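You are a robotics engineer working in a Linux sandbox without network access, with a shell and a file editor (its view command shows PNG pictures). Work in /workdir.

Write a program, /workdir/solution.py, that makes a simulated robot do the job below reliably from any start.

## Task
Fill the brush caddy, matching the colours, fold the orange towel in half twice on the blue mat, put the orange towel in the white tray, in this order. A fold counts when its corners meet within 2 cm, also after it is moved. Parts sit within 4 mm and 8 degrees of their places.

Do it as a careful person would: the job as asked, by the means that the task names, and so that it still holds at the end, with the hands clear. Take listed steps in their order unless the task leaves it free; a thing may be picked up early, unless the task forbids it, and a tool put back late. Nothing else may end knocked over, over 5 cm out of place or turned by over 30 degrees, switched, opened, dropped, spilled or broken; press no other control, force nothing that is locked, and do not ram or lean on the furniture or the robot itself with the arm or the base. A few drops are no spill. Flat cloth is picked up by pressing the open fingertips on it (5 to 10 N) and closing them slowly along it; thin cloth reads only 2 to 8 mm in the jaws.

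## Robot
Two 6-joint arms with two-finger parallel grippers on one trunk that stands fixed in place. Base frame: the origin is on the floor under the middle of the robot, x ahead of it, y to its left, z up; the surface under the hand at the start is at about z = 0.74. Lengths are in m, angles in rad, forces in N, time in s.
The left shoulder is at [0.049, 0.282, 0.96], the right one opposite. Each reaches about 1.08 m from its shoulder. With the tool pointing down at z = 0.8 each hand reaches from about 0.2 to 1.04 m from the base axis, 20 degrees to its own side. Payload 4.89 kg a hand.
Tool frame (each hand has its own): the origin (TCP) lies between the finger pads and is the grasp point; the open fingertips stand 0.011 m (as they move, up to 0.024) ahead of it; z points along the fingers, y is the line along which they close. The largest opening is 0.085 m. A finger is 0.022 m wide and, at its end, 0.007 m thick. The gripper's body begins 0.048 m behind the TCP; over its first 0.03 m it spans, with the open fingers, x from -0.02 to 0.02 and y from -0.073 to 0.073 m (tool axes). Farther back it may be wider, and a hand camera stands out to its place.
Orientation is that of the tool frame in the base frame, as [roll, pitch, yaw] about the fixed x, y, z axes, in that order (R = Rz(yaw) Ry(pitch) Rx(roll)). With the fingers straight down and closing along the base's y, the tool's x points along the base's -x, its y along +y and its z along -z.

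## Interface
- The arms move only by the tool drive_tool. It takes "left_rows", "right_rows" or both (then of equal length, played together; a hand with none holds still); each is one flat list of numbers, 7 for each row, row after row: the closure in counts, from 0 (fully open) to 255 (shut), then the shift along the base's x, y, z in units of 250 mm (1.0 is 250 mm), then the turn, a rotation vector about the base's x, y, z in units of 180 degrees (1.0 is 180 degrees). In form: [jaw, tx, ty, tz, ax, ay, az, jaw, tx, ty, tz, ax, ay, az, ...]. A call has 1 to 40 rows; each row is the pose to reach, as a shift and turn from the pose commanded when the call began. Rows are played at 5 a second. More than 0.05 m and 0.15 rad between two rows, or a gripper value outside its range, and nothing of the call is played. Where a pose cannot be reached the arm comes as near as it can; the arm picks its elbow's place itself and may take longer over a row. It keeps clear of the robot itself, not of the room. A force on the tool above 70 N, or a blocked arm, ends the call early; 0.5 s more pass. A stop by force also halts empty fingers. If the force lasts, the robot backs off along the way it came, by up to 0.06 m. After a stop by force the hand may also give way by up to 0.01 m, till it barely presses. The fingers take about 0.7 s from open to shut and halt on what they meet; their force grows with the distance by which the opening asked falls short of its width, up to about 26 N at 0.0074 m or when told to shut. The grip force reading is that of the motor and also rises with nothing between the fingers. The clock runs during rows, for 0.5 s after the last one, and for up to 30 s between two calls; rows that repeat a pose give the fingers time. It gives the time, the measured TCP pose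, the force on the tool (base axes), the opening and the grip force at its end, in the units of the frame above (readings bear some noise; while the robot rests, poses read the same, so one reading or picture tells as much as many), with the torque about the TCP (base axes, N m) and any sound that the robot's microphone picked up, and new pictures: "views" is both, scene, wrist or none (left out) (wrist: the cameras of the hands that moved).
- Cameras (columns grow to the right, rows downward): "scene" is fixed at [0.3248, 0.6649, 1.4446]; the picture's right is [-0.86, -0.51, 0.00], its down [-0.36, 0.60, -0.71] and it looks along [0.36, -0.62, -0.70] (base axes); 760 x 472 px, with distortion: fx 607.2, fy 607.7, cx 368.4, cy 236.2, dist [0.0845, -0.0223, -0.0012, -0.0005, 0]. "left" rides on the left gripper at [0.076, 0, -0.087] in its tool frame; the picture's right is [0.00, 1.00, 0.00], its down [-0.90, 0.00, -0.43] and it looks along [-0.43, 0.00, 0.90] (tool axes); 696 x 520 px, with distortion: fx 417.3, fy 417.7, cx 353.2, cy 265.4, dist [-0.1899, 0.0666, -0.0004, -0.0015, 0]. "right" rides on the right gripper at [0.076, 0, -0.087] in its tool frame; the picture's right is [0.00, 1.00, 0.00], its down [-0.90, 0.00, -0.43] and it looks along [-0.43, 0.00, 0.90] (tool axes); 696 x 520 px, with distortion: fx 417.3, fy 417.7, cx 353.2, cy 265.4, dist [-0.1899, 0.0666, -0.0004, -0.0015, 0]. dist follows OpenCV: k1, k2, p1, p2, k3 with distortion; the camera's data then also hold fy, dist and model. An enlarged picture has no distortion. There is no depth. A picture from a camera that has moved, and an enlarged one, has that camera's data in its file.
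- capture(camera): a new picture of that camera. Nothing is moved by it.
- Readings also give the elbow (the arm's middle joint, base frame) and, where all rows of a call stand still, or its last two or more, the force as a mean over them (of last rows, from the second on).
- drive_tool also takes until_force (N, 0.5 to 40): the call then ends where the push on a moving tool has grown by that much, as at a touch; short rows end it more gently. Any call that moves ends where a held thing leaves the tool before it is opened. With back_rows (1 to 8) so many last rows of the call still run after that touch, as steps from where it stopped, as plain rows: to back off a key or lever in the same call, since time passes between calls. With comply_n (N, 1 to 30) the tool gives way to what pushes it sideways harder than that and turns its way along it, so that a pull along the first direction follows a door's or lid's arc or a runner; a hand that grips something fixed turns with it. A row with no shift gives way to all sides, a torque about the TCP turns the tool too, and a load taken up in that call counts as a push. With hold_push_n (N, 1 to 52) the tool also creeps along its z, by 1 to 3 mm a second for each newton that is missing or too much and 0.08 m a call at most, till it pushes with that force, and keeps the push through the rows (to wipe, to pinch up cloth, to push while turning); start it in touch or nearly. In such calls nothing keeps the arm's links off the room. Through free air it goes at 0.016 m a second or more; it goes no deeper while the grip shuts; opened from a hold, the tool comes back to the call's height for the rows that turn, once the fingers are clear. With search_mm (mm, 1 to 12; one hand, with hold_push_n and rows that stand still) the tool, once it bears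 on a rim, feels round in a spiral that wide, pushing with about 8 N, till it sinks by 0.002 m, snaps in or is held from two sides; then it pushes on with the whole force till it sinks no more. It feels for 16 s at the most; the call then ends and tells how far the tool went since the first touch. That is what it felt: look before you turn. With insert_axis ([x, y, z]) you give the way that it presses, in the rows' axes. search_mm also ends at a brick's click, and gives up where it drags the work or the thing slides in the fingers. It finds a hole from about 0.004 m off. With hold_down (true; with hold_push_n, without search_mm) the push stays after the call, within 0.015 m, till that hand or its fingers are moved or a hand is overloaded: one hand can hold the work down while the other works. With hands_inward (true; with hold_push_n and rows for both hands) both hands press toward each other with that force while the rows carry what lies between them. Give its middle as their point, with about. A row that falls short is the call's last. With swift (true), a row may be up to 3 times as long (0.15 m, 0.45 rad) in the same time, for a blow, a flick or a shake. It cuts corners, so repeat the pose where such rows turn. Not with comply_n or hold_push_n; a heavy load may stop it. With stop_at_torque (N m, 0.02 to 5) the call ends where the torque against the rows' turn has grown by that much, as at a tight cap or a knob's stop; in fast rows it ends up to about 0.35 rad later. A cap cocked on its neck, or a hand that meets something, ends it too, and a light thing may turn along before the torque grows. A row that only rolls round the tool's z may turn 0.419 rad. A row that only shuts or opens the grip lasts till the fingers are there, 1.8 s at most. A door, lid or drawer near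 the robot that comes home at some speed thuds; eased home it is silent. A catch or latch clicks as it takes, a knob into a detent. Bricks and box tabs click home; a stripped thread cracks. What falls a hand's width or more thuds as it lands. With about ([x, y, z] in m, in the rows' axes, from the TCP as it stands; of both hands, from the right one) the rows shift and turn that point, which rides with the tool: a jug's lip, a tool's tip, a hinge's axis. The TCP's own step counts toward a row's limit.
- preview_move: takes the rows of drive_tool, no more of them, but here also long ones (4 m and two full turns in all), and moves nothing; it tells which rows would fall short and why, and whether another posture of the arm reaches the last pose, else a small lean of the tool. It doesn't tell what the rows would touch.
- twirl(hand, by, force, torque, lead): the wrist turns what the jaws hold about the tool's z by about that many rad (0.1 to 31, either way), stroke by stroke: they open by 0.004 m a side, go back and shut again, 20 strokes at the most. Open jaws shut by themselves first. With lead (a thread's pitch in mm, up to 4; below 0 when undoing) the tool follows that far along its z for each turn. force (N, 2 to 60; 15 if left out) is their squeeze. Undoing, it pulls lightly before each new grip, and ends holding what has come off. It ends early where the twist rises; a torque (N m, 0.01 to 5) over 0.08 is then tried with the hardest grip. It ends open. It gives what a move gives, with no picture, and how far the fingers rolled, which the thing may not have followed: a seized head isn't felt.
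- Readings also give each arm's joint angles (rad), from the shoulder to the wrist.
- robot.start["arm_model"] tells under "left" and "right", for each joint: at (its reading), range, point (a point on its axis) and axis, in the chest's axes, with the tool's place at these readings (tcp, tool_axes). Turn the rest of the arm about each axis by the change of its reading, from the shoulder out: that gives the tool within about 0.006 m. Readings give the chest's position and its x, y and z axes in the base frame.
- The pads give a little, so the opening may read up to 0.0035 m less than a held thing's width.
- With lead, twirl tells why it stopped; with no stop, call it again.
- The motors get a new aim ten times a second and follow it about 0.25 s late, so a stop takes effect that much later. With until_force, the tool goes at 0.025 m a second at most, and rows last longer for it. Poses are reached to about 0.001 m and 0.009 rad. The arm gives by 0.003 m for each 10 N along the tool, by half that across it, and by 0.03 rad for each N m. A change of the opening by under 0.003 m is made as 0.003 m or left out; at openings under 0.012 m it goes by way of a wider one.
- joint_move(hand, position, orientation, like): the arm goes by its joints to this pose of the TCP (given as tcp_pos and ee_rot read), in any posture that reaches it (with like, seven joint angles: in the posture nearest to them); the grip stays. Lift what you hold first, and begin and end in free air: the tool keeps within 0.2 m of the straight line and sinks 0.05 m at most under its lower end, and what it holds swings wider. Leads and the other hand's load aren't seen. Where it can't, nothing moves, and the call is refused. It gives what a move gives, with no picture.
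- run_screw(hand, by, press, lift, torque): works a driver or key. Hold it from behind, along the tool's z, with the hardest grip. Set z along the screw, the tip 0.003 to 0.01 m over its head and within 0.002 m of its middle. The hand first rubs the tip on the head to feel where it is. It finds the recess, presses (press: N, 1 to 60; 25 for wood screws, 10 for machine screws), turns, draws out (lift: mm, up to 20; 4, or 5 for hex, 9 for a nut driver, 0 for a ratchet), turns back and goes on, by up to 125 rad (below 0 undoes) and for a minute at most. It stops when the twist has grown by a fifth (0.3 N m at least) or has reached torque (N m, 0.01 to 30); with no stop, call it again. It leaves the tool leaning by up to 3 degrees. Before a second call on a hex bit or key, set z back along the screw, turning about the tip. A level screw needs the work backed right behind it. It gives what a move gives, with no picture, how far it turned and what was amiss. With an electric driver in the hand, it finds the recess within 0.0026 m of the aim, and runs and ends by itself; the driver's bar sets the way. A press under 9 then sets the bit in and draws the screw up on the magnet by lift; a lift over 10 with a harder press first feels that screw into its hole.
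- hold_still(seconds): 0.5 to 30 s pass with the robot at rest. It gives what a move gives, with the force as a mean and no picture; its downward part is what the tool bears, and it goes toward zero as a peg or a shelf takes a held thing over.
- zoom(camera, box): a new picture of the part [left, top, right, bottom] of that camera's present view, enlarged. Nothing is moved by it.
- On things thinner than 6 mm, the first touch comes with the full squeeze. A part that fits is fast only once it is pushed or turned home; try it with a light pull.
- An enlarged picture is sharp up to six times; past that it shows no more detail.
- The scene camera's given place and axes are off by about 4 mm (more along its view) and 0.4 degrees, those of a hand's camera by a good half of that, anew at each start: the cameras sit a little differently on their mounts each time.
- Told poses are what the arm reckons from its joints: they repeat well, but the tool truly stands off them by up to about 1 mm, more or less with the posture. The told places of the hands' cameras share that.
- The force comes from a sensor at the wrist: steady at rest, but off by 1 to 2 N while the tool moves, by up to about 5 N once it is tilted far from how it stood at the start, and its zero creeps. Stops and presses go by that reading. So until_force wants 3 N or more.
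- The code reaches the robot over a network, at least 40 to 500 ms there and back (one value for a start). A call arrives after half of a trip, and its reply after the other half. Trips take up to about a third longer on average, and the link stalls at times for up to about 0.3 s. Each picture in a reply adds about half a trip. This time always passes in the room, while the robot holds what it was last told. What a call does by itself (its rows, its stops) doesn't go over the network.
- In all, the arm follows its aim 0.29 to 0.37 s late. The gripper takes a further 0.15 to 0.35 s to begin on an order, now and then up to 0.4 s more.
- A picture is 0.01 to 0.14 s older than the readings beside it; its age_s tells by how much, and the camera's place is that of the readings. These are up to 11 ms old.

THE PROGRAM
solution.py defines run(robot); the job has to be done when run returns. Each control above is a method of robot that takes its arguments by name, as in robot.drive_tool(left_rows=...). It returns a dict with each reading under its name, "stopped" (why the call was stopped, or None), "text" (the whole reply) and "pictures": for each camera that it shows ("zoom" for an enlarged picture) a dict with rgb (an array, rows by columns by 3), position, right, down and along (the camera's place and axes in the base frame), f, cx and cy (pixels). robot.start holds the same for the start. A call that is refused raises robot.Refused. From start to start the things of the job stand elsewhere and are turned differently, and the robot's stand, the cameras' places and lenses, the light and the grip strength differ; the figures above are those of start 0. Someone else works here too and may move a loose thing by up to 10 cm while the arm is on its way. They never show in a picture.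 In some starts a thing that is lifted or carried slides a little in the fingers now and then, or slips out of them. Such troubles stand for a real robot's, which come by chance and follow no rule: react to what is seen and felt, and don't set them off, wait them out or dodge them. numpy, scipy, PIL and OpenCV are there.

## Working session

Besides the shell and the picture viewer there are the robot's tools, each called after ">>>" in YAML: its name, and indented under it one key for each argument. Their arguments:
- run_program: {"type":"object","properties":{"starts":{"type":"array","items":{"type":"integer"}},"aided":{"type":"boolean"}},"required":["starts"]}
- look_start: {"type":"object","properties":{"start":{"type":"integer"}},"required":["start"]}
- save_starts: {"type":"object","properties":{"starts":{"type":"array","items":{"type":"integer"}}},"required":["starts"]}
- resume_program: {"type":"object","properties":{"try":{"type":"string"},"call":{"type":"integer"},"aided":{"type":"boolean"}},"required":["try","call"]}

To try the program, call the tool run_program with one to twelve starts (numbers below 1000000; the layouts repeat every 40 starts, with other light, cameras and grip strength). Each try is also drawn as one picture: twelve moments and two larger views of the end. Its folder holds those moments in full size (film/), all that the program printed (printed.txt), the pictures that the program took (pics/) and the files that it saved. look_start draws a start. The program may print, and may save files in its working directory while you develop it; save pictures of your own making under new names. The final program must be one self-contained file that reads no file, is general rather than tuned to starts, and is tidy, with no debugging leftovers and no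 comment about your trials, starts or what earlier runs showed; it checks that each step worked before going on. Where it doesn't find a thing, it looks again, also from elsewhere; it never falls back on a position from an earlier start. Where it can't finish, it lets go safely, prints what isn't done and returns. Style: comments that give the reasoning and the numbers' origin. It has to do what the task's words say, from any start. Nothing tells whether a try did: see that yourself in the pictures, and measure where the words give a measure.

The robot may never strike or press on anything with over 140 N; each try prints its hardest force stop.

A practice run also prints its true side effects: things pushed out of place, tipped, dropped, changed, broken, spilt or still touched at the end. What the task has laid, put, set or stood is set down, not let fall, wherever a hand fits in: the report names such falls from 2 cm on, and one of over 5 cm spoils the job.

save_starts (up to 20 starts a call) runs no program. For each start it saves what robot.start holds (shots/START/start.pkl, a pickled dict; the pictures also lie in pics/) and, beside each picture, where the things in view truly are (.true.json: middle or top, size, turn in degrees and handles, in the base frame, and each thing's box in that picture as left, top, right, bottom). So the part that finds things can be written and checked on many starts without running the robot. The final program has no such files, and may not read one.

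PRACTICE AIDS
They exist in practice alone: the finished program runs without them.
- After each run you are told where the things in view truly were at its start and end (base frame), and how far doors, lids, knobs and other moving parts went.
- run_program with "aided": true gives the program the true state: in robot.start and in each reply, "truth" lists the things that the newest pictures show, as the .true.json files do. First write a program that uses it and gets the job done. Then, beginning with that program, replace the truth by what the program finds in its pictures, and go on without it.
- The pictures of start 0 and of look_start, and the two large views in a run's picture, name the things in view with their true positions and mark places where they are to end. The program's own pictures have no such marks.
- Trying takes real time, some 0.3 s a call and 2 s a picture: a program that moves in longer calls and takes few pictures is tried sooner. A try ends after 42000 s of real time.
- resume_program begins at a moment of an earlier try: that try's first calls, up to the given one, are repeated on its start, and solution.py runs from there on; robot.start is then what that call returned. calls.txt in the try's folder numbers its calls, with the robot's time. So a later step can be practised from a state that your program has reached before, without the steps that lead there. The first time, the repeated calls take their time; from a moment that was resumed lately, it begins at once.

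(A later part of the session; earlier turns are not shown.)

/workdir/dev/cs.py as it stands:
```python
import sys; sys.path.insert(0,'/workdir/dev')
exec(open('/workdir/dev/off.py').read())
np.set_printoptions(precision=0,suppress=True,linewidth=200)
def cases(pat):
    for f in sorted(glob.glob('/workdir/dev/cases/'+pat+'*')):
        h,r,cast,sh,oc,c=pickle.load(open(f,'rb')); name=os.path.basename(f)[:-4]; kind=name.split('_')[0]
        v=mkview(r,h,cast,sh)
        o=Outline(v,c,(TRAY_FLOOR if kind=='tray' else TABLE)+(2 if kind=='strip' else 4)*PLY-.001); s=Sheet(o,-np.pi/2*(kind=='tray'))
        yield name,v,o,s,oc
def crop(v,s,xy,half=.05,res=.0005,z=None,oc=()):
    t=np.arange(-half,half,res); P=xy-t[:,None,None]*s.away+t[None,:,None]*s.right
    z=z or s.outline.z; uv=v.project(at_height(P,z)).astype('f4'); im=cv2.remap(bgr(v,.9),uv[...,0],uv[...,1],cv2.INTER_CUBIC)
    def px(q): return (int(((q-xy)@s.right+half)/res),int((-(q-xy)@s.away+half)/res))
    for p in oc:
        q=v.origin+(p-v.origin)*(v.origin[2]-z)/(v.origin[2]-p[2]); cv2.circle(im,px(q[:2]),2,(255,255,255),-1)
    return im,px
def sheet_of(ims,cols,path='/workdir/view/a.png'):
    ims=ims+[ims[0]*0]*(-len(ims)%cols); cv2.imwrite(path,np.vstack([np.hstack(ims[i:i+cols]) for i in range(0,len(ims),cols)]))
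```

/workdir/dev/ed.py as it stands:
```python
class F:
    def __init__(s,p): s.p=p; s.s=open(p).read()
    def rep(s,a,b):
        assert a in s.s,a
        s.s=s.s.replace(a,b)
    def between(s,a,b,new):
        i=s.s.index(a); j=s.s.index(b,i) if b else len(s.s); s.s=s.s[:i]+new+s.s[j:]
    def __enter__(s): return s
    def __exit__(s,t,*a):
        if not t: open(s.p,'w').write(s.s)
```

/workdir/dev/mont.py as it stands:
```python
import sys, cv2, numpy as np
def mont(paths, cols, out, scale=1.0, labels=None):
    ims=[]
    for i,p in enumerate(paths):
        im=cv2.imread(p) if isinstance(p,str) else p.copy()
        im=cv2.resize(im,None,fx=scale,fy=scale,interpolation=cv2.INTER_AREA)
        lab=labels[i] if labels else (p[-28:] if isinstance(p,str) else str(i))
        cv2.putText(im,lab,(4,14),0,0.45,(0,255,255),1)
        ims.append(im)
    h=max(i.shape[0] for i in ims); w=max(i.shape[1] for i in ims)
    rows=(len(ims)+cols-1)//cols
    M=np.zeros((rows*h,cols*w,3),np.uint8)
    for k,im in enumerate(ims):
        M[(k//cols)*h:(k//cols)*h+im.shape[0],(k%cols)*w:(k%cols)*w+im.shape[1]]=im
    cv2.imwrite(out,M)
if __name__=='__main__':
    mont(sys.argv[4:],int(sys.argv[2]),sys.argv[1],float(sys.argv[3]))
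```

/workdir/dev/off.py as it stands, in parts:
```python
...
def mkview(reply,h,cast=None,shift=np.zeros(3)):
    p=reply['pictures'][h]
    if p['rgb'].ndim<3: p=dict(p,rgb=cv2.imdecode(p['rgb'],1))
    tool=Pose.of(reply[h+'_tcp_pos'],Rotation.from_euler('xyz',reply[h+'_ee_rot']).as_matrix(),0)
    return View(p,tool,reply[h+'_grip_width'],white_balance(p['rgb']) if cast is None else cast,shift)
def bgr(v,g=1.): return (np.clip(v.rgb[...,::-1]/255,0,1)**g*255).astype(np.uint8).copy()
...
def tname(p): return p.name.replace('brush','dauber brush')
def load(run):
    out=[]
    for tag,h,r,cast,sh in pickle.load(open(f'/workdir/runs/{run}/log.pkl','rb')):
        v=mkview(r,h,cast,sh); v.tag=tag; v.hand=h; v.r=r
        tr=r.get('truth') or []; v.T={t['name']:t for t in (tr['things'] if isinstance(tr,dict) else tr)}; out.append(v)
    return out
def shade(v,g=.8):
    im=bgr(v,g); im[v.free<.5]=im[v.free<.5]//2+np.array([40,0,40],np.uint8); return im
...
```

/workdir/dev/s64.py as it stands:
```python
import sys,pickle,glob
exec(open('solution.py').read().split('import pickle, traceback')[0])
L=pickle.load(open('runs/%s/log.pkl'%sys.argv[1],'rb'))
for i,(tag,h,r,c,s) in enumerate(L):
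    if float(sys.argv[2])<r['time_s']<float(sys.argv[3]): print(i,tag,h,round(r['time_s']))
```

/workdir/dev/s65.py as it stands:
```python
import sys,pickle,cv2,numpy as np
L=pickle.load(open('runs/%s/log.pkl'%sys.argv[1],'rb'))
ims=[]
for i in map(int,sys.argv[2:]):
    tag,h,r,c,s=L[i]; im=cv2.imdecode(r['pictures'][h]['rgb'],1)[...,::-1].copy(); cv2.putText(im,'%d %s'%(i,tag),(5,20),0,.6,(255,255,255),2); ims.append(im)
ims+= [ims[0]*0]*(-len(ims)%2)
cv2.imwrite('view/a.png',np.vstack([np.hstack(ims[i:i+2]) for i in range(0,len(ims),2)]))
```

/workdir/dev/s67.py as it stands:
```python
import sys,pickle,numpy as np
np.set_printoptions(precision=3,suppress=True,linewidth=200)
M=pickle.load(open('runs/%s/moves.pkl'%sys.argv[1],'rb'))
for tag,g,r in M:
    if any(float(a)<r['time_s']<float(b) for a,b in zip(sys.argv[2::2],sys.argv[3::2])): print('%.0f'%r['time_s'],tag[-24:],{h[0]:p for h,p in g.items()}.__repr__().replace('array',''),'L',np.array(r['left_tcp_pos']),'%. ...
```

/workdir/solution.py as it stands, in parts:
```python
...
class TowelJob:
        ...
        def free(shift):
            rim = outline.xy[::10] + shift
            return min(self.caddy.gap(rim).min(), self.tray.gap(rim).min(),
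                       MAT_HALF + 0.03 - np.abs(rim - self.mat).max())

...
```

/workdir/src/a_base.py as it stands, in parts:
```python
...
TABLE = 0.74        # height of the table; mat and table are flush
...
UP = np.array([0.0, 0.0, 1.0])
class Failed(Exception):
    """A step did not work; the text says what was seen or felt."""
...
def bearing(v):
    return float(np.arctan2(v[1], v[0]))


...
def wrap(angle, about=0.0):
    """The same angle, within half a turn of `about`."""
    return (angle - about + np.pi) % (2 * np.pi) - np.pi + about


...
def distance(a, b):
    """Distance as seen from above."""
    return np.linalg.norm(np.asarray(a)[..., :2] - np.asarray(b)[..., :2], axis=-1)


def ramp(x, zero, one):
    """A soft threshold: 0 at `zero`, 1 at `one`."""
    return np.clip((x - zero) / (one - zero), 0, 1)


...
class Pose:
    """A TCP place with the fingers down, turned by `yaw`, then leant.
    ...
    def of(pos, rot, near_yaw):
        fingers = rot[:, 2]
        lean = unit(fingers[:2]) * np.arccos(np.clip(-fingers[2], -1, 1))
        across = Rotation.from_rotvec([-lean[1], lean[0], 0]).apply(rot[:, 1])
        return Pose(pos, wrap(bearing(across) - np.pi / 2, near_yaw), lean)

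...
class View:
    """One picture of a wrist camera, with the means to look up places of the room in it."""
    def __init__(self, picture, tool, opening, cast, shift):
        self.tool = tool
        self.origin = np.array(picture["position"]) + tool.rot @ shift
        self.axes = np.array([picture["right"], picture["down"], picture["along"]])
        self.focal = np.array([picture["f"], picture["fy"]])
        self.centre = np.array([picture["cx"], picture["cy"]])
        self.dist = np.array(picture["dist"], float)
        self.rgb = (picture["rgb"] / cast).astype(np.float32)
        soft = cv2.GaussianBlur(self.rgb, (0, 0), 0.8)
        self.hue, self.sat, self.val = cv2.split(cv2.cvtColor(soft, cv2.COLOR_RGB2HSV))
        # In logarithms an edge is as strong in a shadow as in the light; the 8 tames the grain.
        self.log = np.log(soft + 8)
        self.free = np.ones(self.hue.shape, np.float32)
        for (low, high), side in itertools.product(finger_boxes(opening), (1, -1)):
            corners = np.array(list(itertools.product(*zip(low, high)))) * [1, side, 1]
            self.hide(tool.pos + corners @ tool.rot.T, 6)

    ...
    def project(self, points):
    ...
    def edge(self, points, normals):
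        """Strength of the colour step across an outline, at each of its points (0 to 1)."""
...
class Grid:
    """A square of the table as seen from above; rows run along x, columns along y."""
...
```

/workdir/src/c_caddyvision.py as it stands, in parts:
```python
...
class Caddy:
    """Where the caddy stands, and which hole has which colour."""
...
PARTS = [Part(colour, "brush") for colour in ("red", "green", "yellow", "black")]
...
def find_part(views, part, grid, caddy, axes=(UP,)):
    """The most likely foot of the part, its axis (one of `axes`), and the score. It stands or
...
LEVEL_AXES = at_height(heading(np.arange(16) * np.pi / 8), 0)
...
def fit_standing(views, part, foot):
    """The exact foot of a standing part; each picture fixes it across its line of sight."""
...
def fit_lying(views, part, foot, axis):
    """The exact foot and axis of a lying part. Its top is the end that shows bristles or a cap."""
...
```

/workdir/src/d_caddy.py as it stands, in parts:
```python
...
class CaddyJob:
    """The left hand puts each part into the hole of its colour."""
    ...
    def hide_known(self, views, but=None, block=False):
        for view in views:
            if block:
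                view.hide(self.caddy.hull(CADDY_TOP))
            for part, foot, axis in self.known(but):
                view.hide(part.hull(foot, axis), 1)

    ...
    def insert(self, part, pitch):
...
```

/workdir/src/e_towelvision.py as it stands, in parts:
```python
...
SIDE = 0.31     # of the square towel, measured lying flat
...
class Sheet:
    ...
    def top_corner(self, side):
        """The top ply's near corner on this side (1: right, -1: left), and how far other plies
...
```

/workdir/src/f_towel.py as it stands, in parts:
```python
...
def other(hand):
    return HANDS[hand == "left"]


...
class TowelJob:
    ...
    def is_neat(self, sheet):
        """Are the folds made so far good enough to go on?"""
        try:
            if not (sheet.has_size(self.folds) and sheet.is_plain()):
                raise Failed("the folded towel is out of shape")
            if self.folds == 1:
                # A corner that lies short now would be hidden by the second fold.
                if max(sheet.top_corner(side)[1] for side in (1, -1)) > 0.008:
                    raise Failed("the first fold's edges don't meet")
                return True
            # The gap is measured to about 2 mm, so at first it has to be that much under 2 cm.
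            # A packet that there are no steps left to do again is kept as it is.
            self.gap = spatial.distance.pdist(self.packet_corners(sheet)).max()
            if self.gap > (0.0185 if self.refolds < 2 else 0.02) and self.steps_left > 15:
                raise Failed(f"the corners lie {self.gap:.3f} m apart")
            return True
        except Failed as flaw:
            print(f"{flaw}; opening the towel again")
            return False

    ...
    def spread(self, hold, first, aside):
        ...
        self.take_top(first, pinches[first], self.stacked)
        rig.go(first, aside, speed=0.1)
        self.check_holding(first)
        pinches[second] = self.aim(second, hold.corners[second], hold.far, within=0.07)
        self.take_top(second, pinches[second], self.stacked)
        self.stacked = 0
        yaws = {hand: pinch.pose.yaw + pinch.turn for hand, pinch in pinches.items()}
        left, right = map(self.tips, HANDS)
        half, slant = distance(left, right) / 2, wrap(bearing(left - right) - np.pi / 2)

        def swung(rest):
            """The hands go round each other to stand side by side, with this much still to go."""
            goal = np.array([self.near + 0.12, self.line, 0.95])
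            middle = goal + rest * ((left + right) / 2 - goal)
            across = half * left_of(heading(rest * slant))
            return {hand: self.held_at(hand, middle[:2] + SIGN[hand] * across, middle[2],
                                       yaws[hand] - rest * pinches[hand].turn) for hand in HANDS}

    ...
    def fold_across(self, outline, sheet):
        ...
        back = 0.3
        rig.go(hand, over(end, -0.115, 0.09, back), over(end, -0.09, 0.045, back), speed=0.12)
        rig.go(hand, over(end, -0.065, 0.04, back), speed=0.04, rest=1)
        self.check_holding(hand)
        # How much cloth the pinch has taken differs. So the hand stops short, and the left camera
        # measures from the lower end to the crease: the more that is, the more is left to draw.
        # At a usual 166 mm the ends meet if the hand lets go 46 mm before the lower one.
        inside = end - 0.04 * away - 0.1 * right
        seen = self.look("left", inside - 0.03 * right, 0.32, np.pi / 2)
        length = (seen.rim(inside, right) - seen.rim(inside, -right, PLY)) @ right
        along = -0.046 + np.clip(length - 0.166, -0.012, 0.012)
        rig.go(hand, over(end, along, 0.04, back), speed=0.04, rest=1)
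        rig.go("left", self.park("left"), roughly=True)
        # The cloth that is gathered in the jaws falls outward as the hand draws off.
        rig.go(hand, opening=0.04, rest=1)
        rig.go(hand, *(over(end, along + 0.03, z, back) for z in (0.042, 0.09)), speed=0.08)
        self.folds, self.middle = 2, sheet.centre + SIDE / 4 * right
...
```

```bash
cd /workdir && cp -r src src_bak7 && python - <<'E'
import sys; sys.path.insert(0,'dev')
from ed import F
with F('src/f_towel.py') as f:
    f.rep('''        half, slant = distance(left, right) / 2, wrap(bearing(left - right) - np.pi / 2)
''','''        # The cameras, which reach 0.1 m out from the fingers, come to face each other.
        half, slant = max(distance(left, right) / 2, 0.114), wrap(bearing(left - right) - np.pi / 2)
''')
    f.rep('''                # A corner that lies short now would be hidden by the second fold.
                if max(sheet.top_corner(side)[1] for side in (1, -1)) > 0.008:
''','''                # A corner that lies short or a pleat in the edge would be hidden by the second fold.
                corners, short, _ = zip(*map(sheet.top_corner, (1, -1)))
                if max(short) > 0.008 or distance(*corners) < SIDE - 0.009:
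''')
    f.rep('inside - 0.03 * right, 0.32, np.pi / 2','inside - 0.03 * right, 0.36, np.pi / 2')
E
cat > dev/s68.py <<'E'
exec(open('/workdir/dev/cs.py').read())
ims=[]
for f in sorted(glob.glob('runs/087*/log.pkl')):
    L=pickle.load(open(f,'rb'))
    tag,h,r,c,s=[l for l in L if l[0].endswith('fold_across') and l[1]=='left'][0]
    ims.append(cv2.resize(cv2.imdecode(r['pictures'][h]['rgb'],1)[...,::-1],None,fx=.5,fy=.5,interpolation=cv2.INTER_AREA)); print(f,1e3*np.array(r['left_tcp_pos']),1e3*np.array(r['right_tcp_pos']),r['stopped'])
for f in sorted(glob.glob('runs/087*/log.pkl')):
    L=pickle.load(open(f,'rb'))
    tag,h,r,c,s=L[-2]
    ims.append(cv2.resize(cv2.imdecode(r['pictures'][h]['rgb'],1)[...,::-1],None,fx=.5,fy=.5,interpolation=cv2.INTER_AREA))
sheet_of(ims,4)
E
python dev/s68.py
```

```text
runs/087_start238/log.pkl [ 686. -113.  954.] [ 726. -235.  803.] None
runs/087_start239/log.pkl [564. -54. 953.] [ 603. -175.  803.] None
runs/087_start244/log.pkl [628. -32. 953.] [ 666. -155.  803.] None
runs/087_start245/log.pkl [427. -57. 953.] [ 468. -179.  804.] None
runs/087_start251/log.pkl [ 495. -339.  953.] [ 531. -463.  803.] None
runs/087_start259/log.pkl [682. -39. 953.] [ 719. -162.  804.] None
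runs/087_start261/log.pkl [ 670. -110.  953.] [ 714. -230.  803.] None
runs/087_start264/log.pkl [432. -53. 954.] [ 472. -175.  803.] None
```

View /workdir/view/a.png

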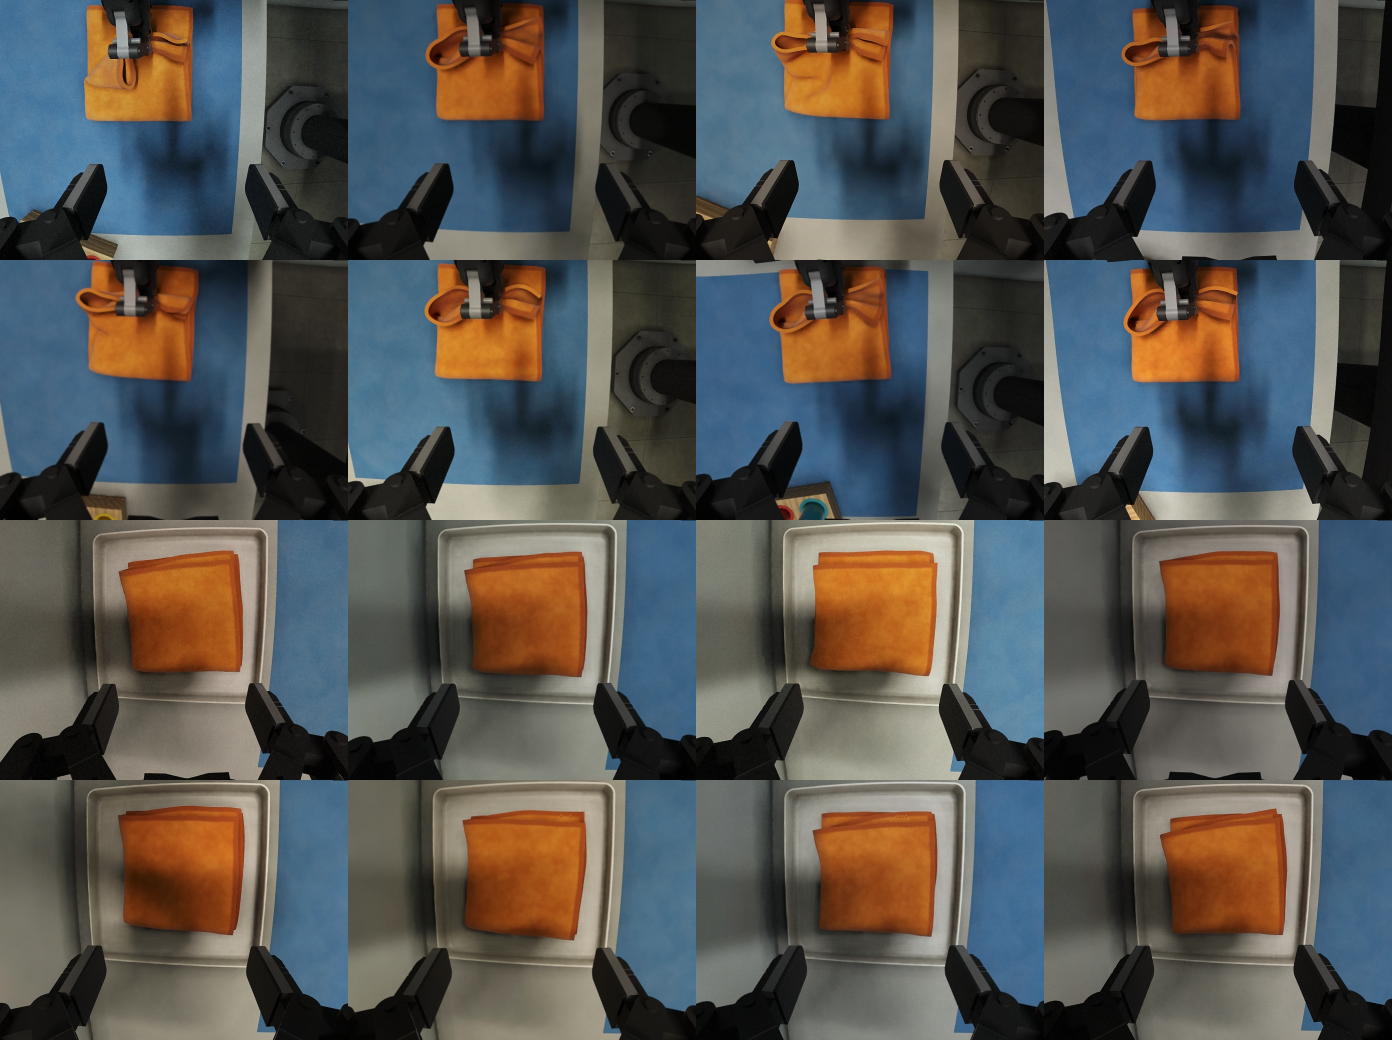

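```bash
cd /workdir && python - <<'E'
import sys; sys.path.insert(0,'dev')
from ed import F
with F('src/f_towel.py') as f:
    f.between('''                # A corner that lies short or a pleat''','''                    raise Failed("the first fold's edges''','''                # The second fold would hide a corner that lies short or a pleat in the edge.
                corners, short, aside = zip(*map(sheet.top_corner, (1, -1)))
                if max(short) > 0.008 or max(aside) > 0.015 or distance(*corners) < SIDE - 0.009:
''')
E
grep -n -A8 "if self.folds == 1:" src/f_towel.py | sed -n 10,22p; cat dev/ed.py; cat dev/x16.py; python dev/s64.py 085_start158 0 150; sed -n 20,30p dev/off.py
```

```text
--
130:            if self.folds == 1:
131-                # The second fold would hide a corner that lies short or a pleat in the edge.
132-                corners, short, aside = zip(*map(sheet.top_corner, (1, -1)))
133-                if max(short) > 0.008 or max(aside) > 0.015 or distance(*corners) < SIDE - 0.009:
134-                    raise Failed("the first fold's edges don't meet")
135-                return True
136-            # The gap is measured to about 2 mm, so at first it has to be that much under 2 cm.
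137-            # A packet that there are no steps left to do again is kept as it is.
138-            self.gap = spatial.distance.pdist(self.packet_corners(sheet)).max()
class F:
    def __init__(s,p): s.p=p; s.s=open(p).read()
    def rep(s,a,b):
        assert a in s.s,a
        s.s=s.s.replace(a,b)
    def between(s,a,b,new):
        i=s.s.index(a); j=s.s.index(b,i) if b else len(s.s); s.s=s.s[:i]+new+s.s[j:]
    def __enter__(s): return s
    def __exit__(s,t,*a):
        if not t: open(s.p,'w').write(s.s)
def run(robot):
    st=dict(robot.start); st['arm_model']={h:{'point':[[.06,SIGN[h]*.42,0]]} for h in HANDS}
    st['pictures']={h:robot.capture(camera=h)['pictures'][h] for h in HANDS}; robot.start=st
    j=towel_job(robot); j.rig.far_limit=j.mat[0]+.16
    job=CaddyJob(j.rig,j.mat); job.tried=set(PARTS[:4]); job.seated=set(PARTS[:3]); job.surveys=1
    job.caddy=Caddy(j.caddy.xy,j.caddy.yaw,['red','green','yellow','teal','black','purple'])
    try: job.run()
    finally: save()
0 survey left 144
1 survey left 147
        v=mkview(r,h,cast,sh); v.tag=tag; v.hand=h; v.r=r
        tr=r.get('truth') or []; v.T={t['name']:t for t in (tr['things'] if isinstance(tr,dict) else tr)}; out.append(v)
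    return out
def shade(v,g=.8):
    im=bgr(v,g); im[v.free<.5]=im[v.free<.5]//2+np.array([40,0,40],np.uint8); return im
def top(v,c,half,res,z=TABLE+.005,g=.8):
    G=Grid(np.array(c),half,res); uv=v.project(at_height(G.xy,z)).astype('f4')
    return cv2.remap(bgr(v,g),uv[...,0],uv[...,1],cv2.INTER_CUBIC),G
def gpx(G,xy): return tuple(map(int,((np.array(xy[:2])-G.xy[0,0])/G.step)[::-1].round()))
def annot(v,c=None,half=.18,res=.001,cands=True):
    T=v.T.get('orange towel'); c=T['centre'] if c is None else c
```

```bash
cd /workdir && cat > dev/s69.py <<'E'
exec(open('/workdir/dev/off.py').read())
V=load('085_start158'); views=V[:3]
T={}
for v in V[:4]: T.update(v.T)
c=T['brush caddy']; mat=np.array(T['blue mat']['top'][:2])
caddy=Caddy(c['centre'][:2],np.radians(c['yaw']),['red','green','yellow','teal','black','purple'])
print({k:v for k,v in T['black dauber brush'].items() if k!='box'})
job=CaddyJob(None,mat); job.caddy=caddy; job.seated=set(PARTS[:3]); job.tried=set(PARTS[:4])
area=mat+[.1,.3],.345
for part in sorted(set(PARTS)-job.seated,key=lambda p:p.colour=='black'):
    if part.colour=='black': job.hide_known(views,block=part not in job.tried)
    found=[find_part(views,part,Grid(*area,.004),caddy),find_part(views,part,Grid(*area,.007),caddy,LEVEL_AXES)]
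    print(part.name,found); f=max(found,key=lambda t:t[2]); job.loose[part]=f[:2]
E
python dev/s69.py
```

```text
{'name': 'black dauber brush', 'centre': [0.844, 0.191, 0.789], 'size': [0.027, 0.027, 0.088], 'yaw': 83.0, 'tilt': 89, 'foot_top_z': [0.773, 0.805]}
purple bottle [(array([0.631, 0.19 , 0.74 ]), array([0., 0., 1.]), np.float64(0.6102424602963791)), (array([0.636 , 0.234 , 0.7573]), array([-0., -1.,  0.]), np.float64(0.4672185790033838))]
teal bottle [(array([0.707, 0.418, 0.74 ]), array([0., 0., 1.]), np.float64(0.6508112224665554)), (array([0.699 , 0.465 , 0.7573]), array([-0., -1.,  0.]), np.float64(0.43000020764090796))]
black brush [(array([1.215, 0.098, 0.74 ]), array([0., 0., 1.]), np.float64(0.4309168257103749)), (array([1.21 , 0.093, 0.752]), array([0., 1., 0.]), np.float64(0.39318060972225555))]
```

```bash
cd /workdir && cat >> dev/s69.py <<'E'
print(find_part(views,part,Grid(caddy.xy,.12,.007),caddy,LEVEL_AXES))
print(find_part(views,part,Grid(mat+[.05,.3],.295,.004),caddy))
print(find_part(views,part,Grid(mat+[.05,.3],.295,.007),caddy,LEVEL_AXES))
ims=[]
for v in V[:4]:
    im=shade(v); 
    for p in ([1.215,.098,.74],[.844,.191,.789]): cv2.circle(im,tuple(map(int,v.project(np.array(p)))),14,(0,255,0),1)
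    ims.append(im)
cv2.imwrite('view/a.png',np.vstack([np.hstack(ims[:2]),np.hstack(ims[2:])]))
E
python dev/s69.py | tail -3
```

```text
(array([0.8693, 0.1786, 0.788 ]), array([-0.9239,  0.3827,  0.    ]), np.float64(0.34540539160370826))
(array([0.813, 0.198, 0.74 ]), array([0., 0., 1.]), np.float64(0.2929235578127597))
(array([0.8703, 0.1776, 0.788 ]), array([-0.9239,  0.3827,  0.    ]), np.float64(0.3470417533069849))
```

View /workdir/view/a.png

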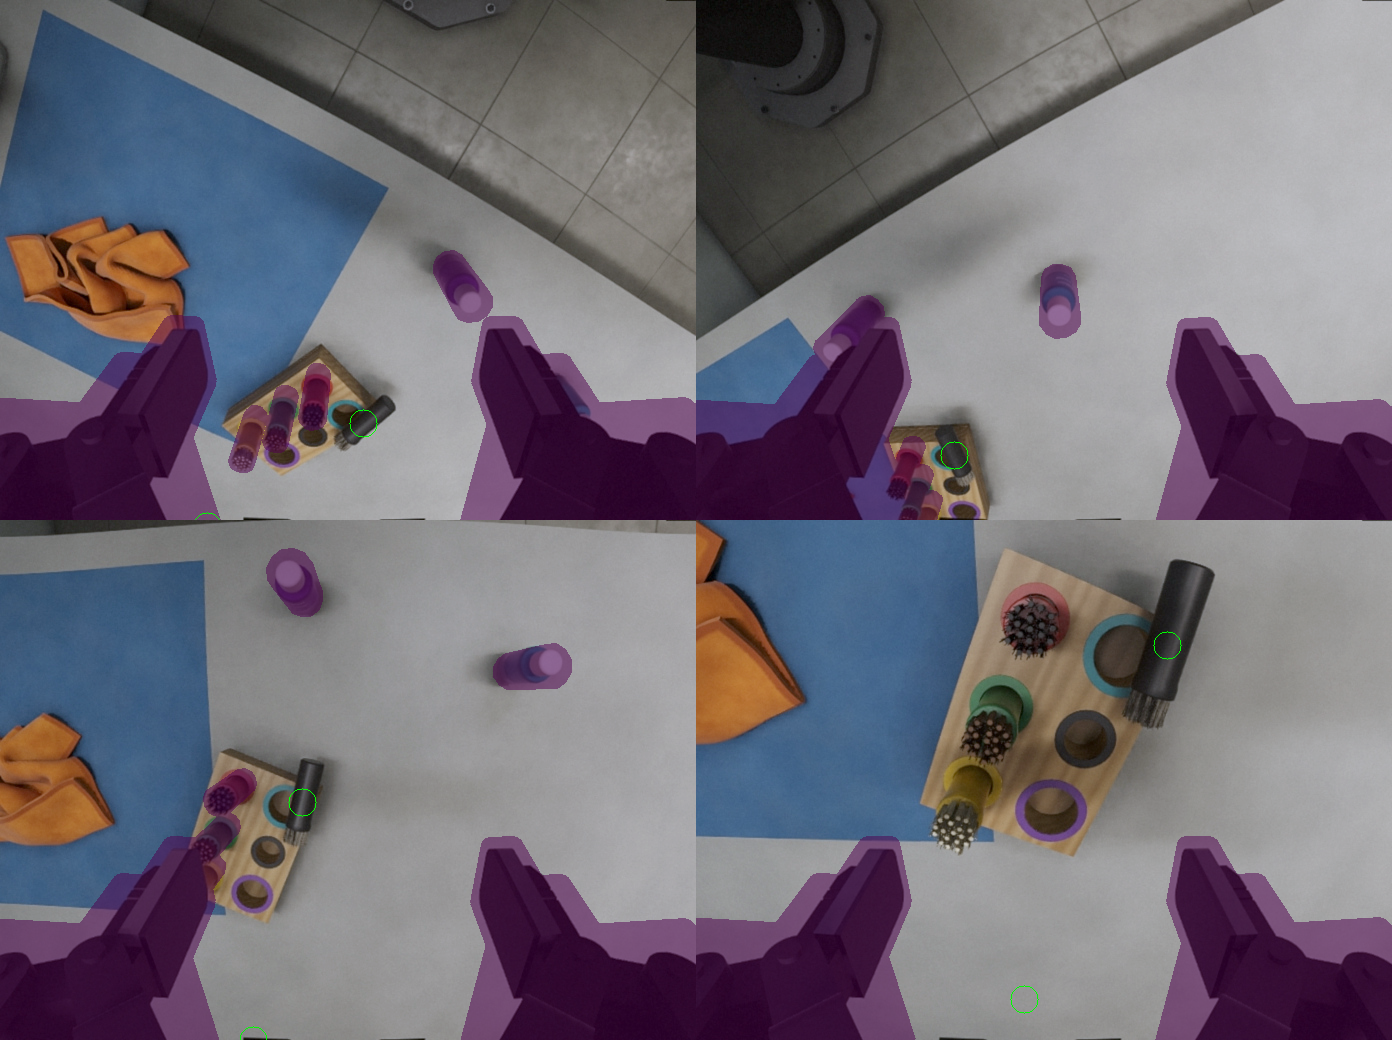

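```bash
cd /workdir && python - <<'E'
import sys; sys.path.insert(0,'dev')
from ed import F
with F('src/a_base.py') as f:
    f.rep('''        self.free = np.ones(self.hue.shape, np.float32)
''','''        self.free = np.ones(self.hue.shape, np.float32)
        self.free[-16:] = 0     # the gripper's body may show at the lower border
''')
E
python dev/s69.py | sed -n 4,4p; cat src/*.py dev/hooks.py dev/x16.py > solution.py; sed -n 48,54p runs/085_start158/calls.txt | cut -c1-150
```

```text
black brush [(array([0.815, 0.198, 0.74 ]), array([0., 0., 1.]), np.float64(0.30349839059104994)), (array([0.8713, 0.1776, 0.788 ]), array([-0.9239,  0.3827,  0.    ]), np.float64(0.35371396243572234))]
48 132.7 s drive_tool
49 134.7 s drive_tool
50 136.9 s drive_tool
51 139.4 s drive_tool
52 139.9 s capture
53 140.6 s capture
54 141.2 s capture
```

>>> resume_program:
  try: "085_start158"
  call: 54
  aided: true

```text
start 158: the program ran to its end; ended at 434 s after 102 calls; force stops 0; side effects: none; picture: runs/088_start158/film.png
truly, at the start (base frame, m): brush caddy middle [0.893, 0.123, 0.758], turned -23.0 degrees; red dauber brush middle [0.89, 0.334, 0.784], turned -108.0 degrees; green dauber brush middle [0.786, 0.319, 0.784], turned 120.0 degrees; yellow dauber brush middle [0.709, 0.168, 0.784], turned -170.0 degrees; black dauber brush middle [0.632, 0.277, 0.784], turned 101.0 degrees; teal bottle middle [0.704, 0.418, 0.79], turned -168.0 degrees; purple bottle middle [0.632, 0.188, 0.79], turned 67.0 degrees; orange towel middle [0.842, -0.17, 0.759], its own corners [[0.775, -0.082, 0.743], [0.769, -0.203, 0.743], [0.857, -0.317, 0.743], [0.821, -0.081, 0.77]], 30% lying open; blue mat top [0.795, -0.13, 0.74], turned 90.0 degrees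; tray top [0.755, -0.48, 0.744], turned -90.0 degrees
truly, at the end (base frame, m): brush caddy middle [0.893, 0.122, 0.758], turned -23.0 degrees; red dauber brush middle [0.831, 0.118, 0.792], turned -121.0 degrees; green dauber brush middle [0.883, 0.096, 0.792], turned 107.0 degrees; yellow dauber brush middle [0.934, 0.074, 0.792], turned -170.0 degrees; black dauber brush middle [0.904, 0.149, 0.792], turned -42.0 degrees; teal bottle middle [0.853, 0.17, 0.798], turned -134.0 degrees; purple bottle middle [0.957, 0.126, 0.798], turned 37.0 degrees; orange towel middle [0.842, -0.17, 0.759], its own corners [[0.775, -0.082, 0.743], [0.769, -0.203, 0.743], [0.857, -0.317, 0.743], [0.821, -0.081, 0.77]], 30% lying open; blue mat top [0.795, -0.13, 0.74], turned 90.0 degrees; tray top [0.755, -0.48, 0.744], turned -90.0 degrees; white tray middle [0.755, -0.48, 0.755], turned -90.0 degrees
the black brush fell over again; looking again
```

```bash
cd /workdir && cat > dev/s70.py <<'E'
import sys,pickle
L=pickle.load(open('runs/%s/log.pkl'%sys.argv[1],'rb'))
for i,(tag,h,r,c,s) in enumerate(L[:22]):
    T={t['name']:t for t in (r['truth']['things'] if isinstance(r['truth'],dict) else r['truth'])}; b=T.get('black dauber brush',{})
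    print(i,tag,round(r['time_s']),b.get('centre'),b.get('tilt'))
E
python dev/s70.py 088_start158
```

```text
0 survey 147 [0.955, 0.129, 0.789] 89
1 survey 150 [0.955, 0.129, 0.789] 89
2 survey 153 [0.955, 0.129, 0.789] 89
3 survey/inspect_caddy 159 [0.955, 0.129, 0.789] 89
4 put_in/locate 165 [0.955, 0.129, 0.789] 89
5 put_in/locate 168 [0.955, 0.129, 0.789] 89
6 put_in/stand_up/locate 194 [0.789, 0.253, 0.753] 89
7 put_in/stand_up/locate 198 [0.789, 0.253, 0.753] 89
8 put_in/stand_up/locate 228 [0.766, 0.253, 0.753] 89
9 put_in/stand_up/locate 232 [0.766, 0.253, 0.753] 89
10 put_in/locate 239 [0.766, 0.253, 0.753] 89
11 put_in/locate 242 [0.766, 0.253, 0.753] 89
12 survey 245 [0.766, 0.253, 0.753] 89
13 survey 249 [0.766, 0.253, 0.753] 89
14 survey 251 [0.766, 0.253, 0.753] 89
15 survey/inspect_caddy 257 [0.766, 0.253, 0.753] 89
16 put_in/locate 263 [0.766, 0.253, 0.753] 89
17 put_in/locate 266 [0.766, 0.253, 0.753] 89
18 put_in/insert 278 [0.766, 0.253, 0.753] 89
19 put_in/insert 280 [0.766, 0.253, 0.753] 89
20 put_in 293 [0.766, 0.253, 0.753] 89
21 put_in/locate 298 [0.766, 0.253, 0.753] 89
```

```bash
cd /workdir && python dev/s65.py 088_start158 5 7 9 && python dev/s67.py 088_start158 197 240
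```

```text
198 stand_up/locate {'l': ([0.802, 0.314, 0.9  ])} L [0.801 0.315 0.899] 1.4 R [ 0.674 -0.35   1.1  ] 3.1
200 nd_up/lay_elsewhere/take {'l': ([0.79 , 0.255, 0.828])} L [0.79  0.254 0.828] 1.4 R [ 0.674 -0.35   1.1  ] 3.1
204 nd_up/lay_elsewhere/take {'l': ([0.79 , 0.255, 0.768])} L [0.79  0.255 0.768] 1.4 R [ 0.674 -0.35   1.1  ] 3.1
206 nd_up/lay_elsewhere/take {'l': None} L [0.791 0.256 0.768] 1.4 R [ 0.674 -0.35   1.1  ] 3.1
208 nd_up/lay_elsewhere/take {'l': ([0.79 , 0.255, 0.942])} L [0.79  0.255 0.942] 1.4 R [ 0.674 -0.35   1.1  ] 3.1
215 n/stand_up/lay_elsewhere {'l': ([0.765, 0.25 , 0.942])} L [0.766 0.25  0.943] -1.8 R [ 0.674 -0.35   1.1  ] 3.1
217 d_up/lay_elsewhere/lower {'l': ([0.765, 0.25 , 0.793])} L [0.764 0.25  0.793] -1.8 R [ 0.674 -0.35   1.1  ] 3.1
221 d_up/lay_elsewhere/lower {'l': ([0.765, 0.25 , 0.762])} L [0.765 0.25  0.768] -1.8 R [ 0.674 -0.35   1.1  ] 3.1
223 _up/lay_elsewhere/let_go {'l': None} L [0.765 0.25  0.768] -1.8 R [ 0.674 -0.35   1.1  ] 3.1
225 _up/lay_elsewhere/let_go {'l': ([0.765, 0.25 , 0.907])} L [0.765 0.25  0.907] -1.8 R [ 0.674 -0.35   1.1  ] 3.1
228 stand_up/locate {'l': ([0.73 , 0.245, 0.9  ])} L [0.73  0.246 0.9  ] -3.0 R [ 0.674 -0.35   1.1  ] 3.1
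232 stand_up/locate {'l': ([0.757, 0.216, 0.9  ])} L [0.757 0.215 0.9  ] -1.8 R [ 0.674 -0.35   1.1  ] 3.1
239 put_in/locate {'l': ([0.756, 0.256, 0.9  ])} L [0.756 0.257 0.9  ] 1.7 R [ 0.674 -0.35   1.1  ] 3.1
```

View /workdir/view/a.png

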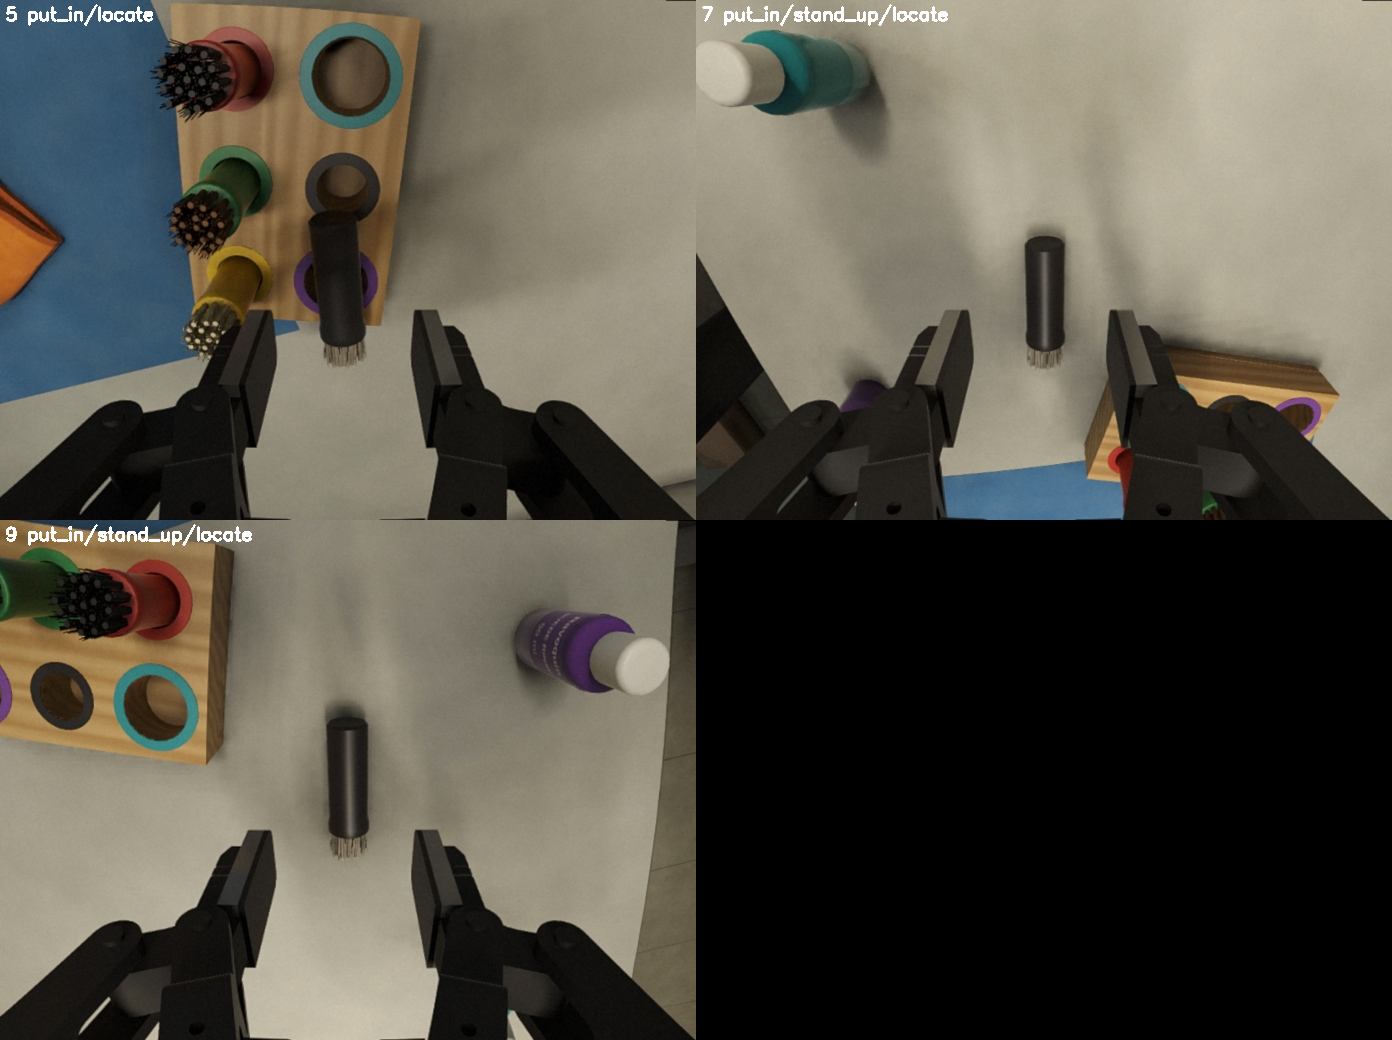

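```bash
cd /workdir && mkdir -p dev/loc && cat > dev/s71.py <<'E'
exec(open('/workdir/dev/off.py').read())
n=0
for f in sorted(glob.glob('runs/*/log.pkl')):
    run=f.split('/')[1]
    try: L=pickle.load(open(f,'rb'))
    except Exception as e: continue
    k=0
    while k+1<len(L):
        if len(L[k])==5 and L[k][0].endswith('locate') and L[k+1][0].endswith('locate') and L[k+1][2].get('truth'):
            T={}
            for l in L[:k+2]:
                tr=l[2].get('truth') or []; T.update({t['name']:t for t in (tr['things'] if isinstance(tr,dict) else tr)})
            tool=Pose.of(L[k+1][2]['left_tcp_pos'],Rotation.from_euler('xyz',L[k+1][2]['left_ee_rot']).as_matrix(),0)
            P=[p for p in PARTS if tname(p) in T]
            p=min(P,key=lambda p:distance(T[tname(p)]['centre'],tool.pos)); t=T[tname(p)]
            if distance(t['centre'],tool.pos)<.06 and (t.get('tilt',0)>45 or p.colour=='black') and 'brush caddy' in T:
                pickle.dump((L[k:k+2],PARTS.index(p),t,T['brush caddy']),open(f'dev/loc/{"ly" if t.get("tilt",0)>45 else "st"}_{p.colour}_{run}_{k}.pkl','wb')); n+=1
            k+=2
        else: k+=1
print(n)
E
python dev/s71.py; ls dev/loc | cut -d_ -f1,2 | sort | uniq -c; du -sh dev/loc
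```

```text
51
     11 ly_black
     40 st_black
13M	dev/loc
```

```bash
cd /workdir && cat > dev/s72.py <<'E'
exec(open('/workdir/dev/off.py').read())
np.set_printoptions(precision=2)
oc=View.colour
def mk(k):
    def colour(s,name):
        h=oc(s,name)
        return cv2.morphologyEx(h,cv2.MORPH_CLOSE,cv2.getStructuringElement(cv2.MORPH_ELLIPSE,(k,k))) if name=='black' and k else h
    return colour
ims=[]; ST={}
for f in sorted(glob.glob('dev/loc/*.pkl')):
    LL,pi,t,c=pickle.load(open(f,'rb')); part=PARTS[pi]; views=[mkview(r,h,cast,sh) for tag,h,r,cast,sh in LL]
    caddy=Caddy(c['centre'][:2],np.radians(c['yaw'])); grid=Grid(np.array(t['centre']),.04,.0025); out=''; ly='/ly' in f
    im=bgr(views[1])
    for k in (0,11,17):
        View.colour=mk(k)
        a=find_part(views,part,grid,caddy); b=find_part(views,part,grid,caddy,LEVEL_AXES)
        if ly:
            foot,axis=fit_lying(views,part,*b[:2]); out+=' | st %.2f ly %.2f err %.0f'%(a[2],b[2],1e3*distance(foot+axis*.044,t['centre']))
        else:
            foot=fit_standing(views,part,a[0]); ST.setdefault(k,[]).append((a[2],b[2],a[2]-b[2],1e3*distance(foot,t['centre'])))
    if ly: print(f[17:-4],out)
for k,v in ST.items(): print(k,np.min(v,0),np.mean(v,0),np.max(v,0))
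E
python dev/s72.py
```

```text
069_start158_53  | st 0.54 ly 0.67 err 8 | st 0.57 ly 0.71 err 7 | st 0.64 ly 0.77 err 2
069_start158_55  | st 0.70 ly 0.72 err 2 | st 0.70 ly 0.82 err 2 | st 0.71 ly 0.90 err 2
085_start158_18  | st 0.48 ly 0.52 err 3 | st 0.50 ly 0.55 err 2 | st 0.55 ly 0.63 err 3
085_start158_20  | st 0.61 ly 0.70 err 5 | st 0.65 ly 0.77 err 5 | st 0.70 ly 0.88 err 3
086_start158_14  | st 0.48 ly 0.79 err 1 | st 0.41 ly 0.80 err 1 | st 0.39 ly 0.81 err 1
086_start158_16  | st 0.53 ly 0.63 err 1 | st 0.58 ly 0.73 err 2 | st 0.59 ly 0.74 err 2
088_start158_10  | st 0.49 ly 0.60 err 2 | st 0.50 ly 0.70 err 3 | st 0.50 ly 0.73 err 3
088_start158_26  | st 0.43 ly 0.57 err 5 | st 0.48 ly 0.67 err 8 | st 0.52 ly 0.73 err 8
088_start158_28  | st 0.54 ly 0.68 err 3 | st 0.60 ly 0.76 err 3 | st 0.60 ly 0.78 err 3
088_start158_4  | st 0.22 ly 0.54 err 1 | st 0.26 ly 0.49 err 1 | st 0.28 ly 0.47 err 1
088_start158_8  | st 0.57 ly 0.57 err 5 | st 0.64 ly 0.65 err 3 | st 0.66 ly 0.74 err 3
0 [ 0.39  0.3  -0.04  0.  ] [0.62 0.4  0.22 1.01] [0.85 0.52 0.35 3.95]
11 [0.37 0.3  0.01 0.  ] [0.62 0.4  0.22 1.15] [0.85 0.57 0.38 8.75]
17 [0.38 0.31 0.02 0.  ] [0.62 0.4  0.22 1.16] [0.85 0.57 0.39 8.75]
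```

```bash
cd /workdir && cat >> dev/s72.py <<'E'
N=[f for f in sorted(glob.glob('dev/loc/*.pkl')) if '/ly' not in f]
for i,n in enumerate(N):
    if ST[17][i][3]>1.8 or ST[0][i][3]>1.8 or ST[17][i][2]<.12 or '087' in n: print(n[17:-4],np.array(ST[0][i]),np.array(ST[17][i]))
E
python dev/s72.py | tail -n +15
```

```text
069_start158_57 [0.43 0.3  0.13 1.8 ] [0.45 0.31 0.13 8.75]
069_start178_22 [0.59 0.45 0.14 0.71] [0.58 0.49 0.1  0.56]
078_start180_22 [0.49 0.33 0.15 3.95] [0.51 0.31 0.21 3.95]
078_start181_22 [0.64 0.37 0.28 2.  ] [0.66 0.32 0.34 2.25]
078_start182_22 [0.66 0.38 0.27 2.14] [0.66 0.35 0.31 0.  ]
078_start184_22 [0.64 0.39 0.25 2.02] [0.64 0.39 0.25 0.5 ]
078_start199_22 [ 0.39  0.39 -0.01  1.  ] [0.38 0.36 0.02 1.  ]
078_start199_38 [ 0.39  0.43 -0.04  1.27] [0.39 0.36 0.03 1.5 ]
078_start199_44 [0.4  0.37 0.03 0.71] [0.39 0.36 0.04 1.5 ]
078_start199_50 [ 0.39  0.41 -0.02  1.03] [0.39 0.36 0.03 1.27]
078_start199_56 [0.41 0.4  0.01 1.12] [0.4  0.36 0.03 1.12]
078_start199_62 [ 0.41  0.42 -0.01  1.27] [0.39 0.36 0.04 1.27]
078_start199_68 [0.39 0.37 0.02 1.12] [0.39 0.37 0.02 1.12]
078_start199_74 [ 0.41  0.42 -0.01  1.03] [0.39 0.36 0.02 1.25]
087_start238_22 [0.76 0.44 0.32 0.75] [0.76 0.47 0.3  0.75]
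087_start239_25 [0.79 0.48 0.31 0.56] [0.8  0.57 0.24 0.75]
087_start244_23 [0.76 0.43 0.33 0.79] [0.75 0.52 0.23 0.79]
087_start245_22 [0.74 0.44 0.31 0.9 ] [0.75 0.5  0.25 0.9 ]
087_start251_22 [0.71 0.48 0.23 0.9 ] [0.71 0.52 0.19 1.25]
087_start251_44 [0.71 0.49 0.22 0.35] [0.71 0.52 0.19 0.35]
087_start259_22 [0.73 0.43 0.3  0.56] [0.73 0.51 0.22 0.5 ]
087_start261_22 [0.85 0.52 0.33 0.25] [0.85 0.57 0.28 0.25]
087_start264_22 [0.77 0.42 0.35 0.5 ] [0.77 0.43 0.34 0.5 ]
```

```bash
cd /workdir && python - <<'E'
import sys; sys.path.insert(0,'dev')
from ed import F
with F('src/a_base.py') as f:
    f.between('''            has = ramp(share, 0.5, 0.25)''','''        hue, tolerance, least''','''            if name == "dark":
                return np.float32(ramp(share, 0.35, 0.2))
            # A lamp leaves a bright streak up to 9 mm wide on glossy black; that is filled in.
            streak = int(0.009 * self.focal[0] / (self.origin[2] - TABLE)) | 1
            has = np.float32(ramp(share, 0.5, 0.25) * ramp(self.sat, 0.45, 0.3))
            return cv2.morphologyEx(has, cv2.MORPH_CLOSE,
                                    cv2.getStructuringElement(cv2.MORPH_ELLIPSE, (streak, streak)))
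''')
E
cat > dev/s73.py <<'E'
exec(open('/workdir/dev/off.py').read())
mx=cv2.morphologyEx
for f in sorted(sum([glob.glob(f'runs/{p}*/log.pkl') for p in sys.argv[1:]],[])):
    L=pickle.load(open(f,'rb')); run=f.split('/')[1]; part=PARTS[3]; n=0
    for k in range(len(L)-3):
        if not (all(l[0]=='survey' for l in L[k:k+3])): continue
        T={}
        for l in L[:k+4]:
            tr=l[2].get('truth') or []; T.update({t['name']:t for t in (tr['things'] if isinstance(tr,dict) else tr)})
        b=T[tname(part)]
        if b['centre'][2]>.7905 or n>1: continue
        n+=1
        views=[mkview(r,h,cast,sh) for tag,h,r,cast,sh in L[k:k+3]]
        c=T['brush caddy']; mat=np.array(T['blue mat']['top'][:2]); job=CaddyJob(None,mat); job.caddy=Caddy(c['centre'][:2],np.radians(c['yaw']))
        job.loose={p:(np.array(T[tname(p)]['centre'])-p.height/2*UP,UP) for p in PARTS if p is not part}
        ly=b.get('tilt',0)>45
        job.hide_known(views,block=not ly); area=mat+[.1,.3],.345; out=''
        fs=[(lambda a,*_:a),mx]; res=[]
        for hide in (0,1):
            if hide:
                for v in views: v.hide(np.array(b['centre'])+.045*np.array(list(itertools.product((-1,1),repeat=3))))
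            for g in fs:
                cv2.morphologyEx=g
                r=find_part(views,part,Grid(*area,.007),job.caddy,LEVEL_AXES) if ly else find_part(views,part,Grid(*area,.004),job.caddy)
                out+=' %.2f'%r[2]+('' if hide else '(%.0f)'%(1e3*distance(r[0]+.044*r[1],b['centre'])))
        print(run,k,'ly'*ly,out)
E
python dev/s73.py 078 085 086 087 088
```

```text
078_start180 3   0.67(2) 0.67(2) 0.09 0.08
078_start181 3   0.55(13) 0.58(13) 0.14 0.15
078_start182 3   0.74(4) 0.74(4) 0.25 0.25
078_start184 3   0.47(4) 0.48(4) 0.26 0.26
078_start185 3   0.74(1) 0.74(1) 0.19 0.19
078_start191 3   0.78(1) 0.78(1) 0.33 0.33
078_start198 3   0.75(1) 0.75(1) 0.27 0.28
078_start199 3   0.71(0) 0.72(0) 0.17 0.18
078_start199 24   0.74(0) 0.74(0) 0.13 0.13
085_start158 0 ly  0.35(14) 0.41(14) 0.17 0.17
085_start158 14 ly  0.53(16) 0.56(10) 0.11 0.11
086_start158 0 ly  0.74(1) 0.74(1) 0.15 0.15
087_start238 3   0.75(1) 0.75(1) 0.25 0.25
087_start239 3   0.88(0) 0.88(0) 0.21 0.21
087_start239 21   0.88(0) 0.88(0) 0.13 0.13
087_start244 3   0.77(1) 0.77(1) 0.09 0.10
087_start244 14   0.66(3) 0.66(3) 0.40 0.40
087_start245 3   0.61(1) 0.62(1) 0.22 0.22
087_start251 3   0.61(5) 0.62(5) 0.25 0.26
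087_start251 24   0.57(2) 0.58(2) 0.09 0.09
087_start259 3   0.81(2) 0.81(2) 0.24 0.25
087_start261 3   0.62(2) 0.65(2) 0.12 0.13
087_start264 3   0.52(2) 0.54(2) 0.21 0.21
088_start158 0 ly  0.43(16) 0.45(16) 0.15 0.15
088_start158 12 ly  0.55(5) 0.66(5) 0.19 0.19
```

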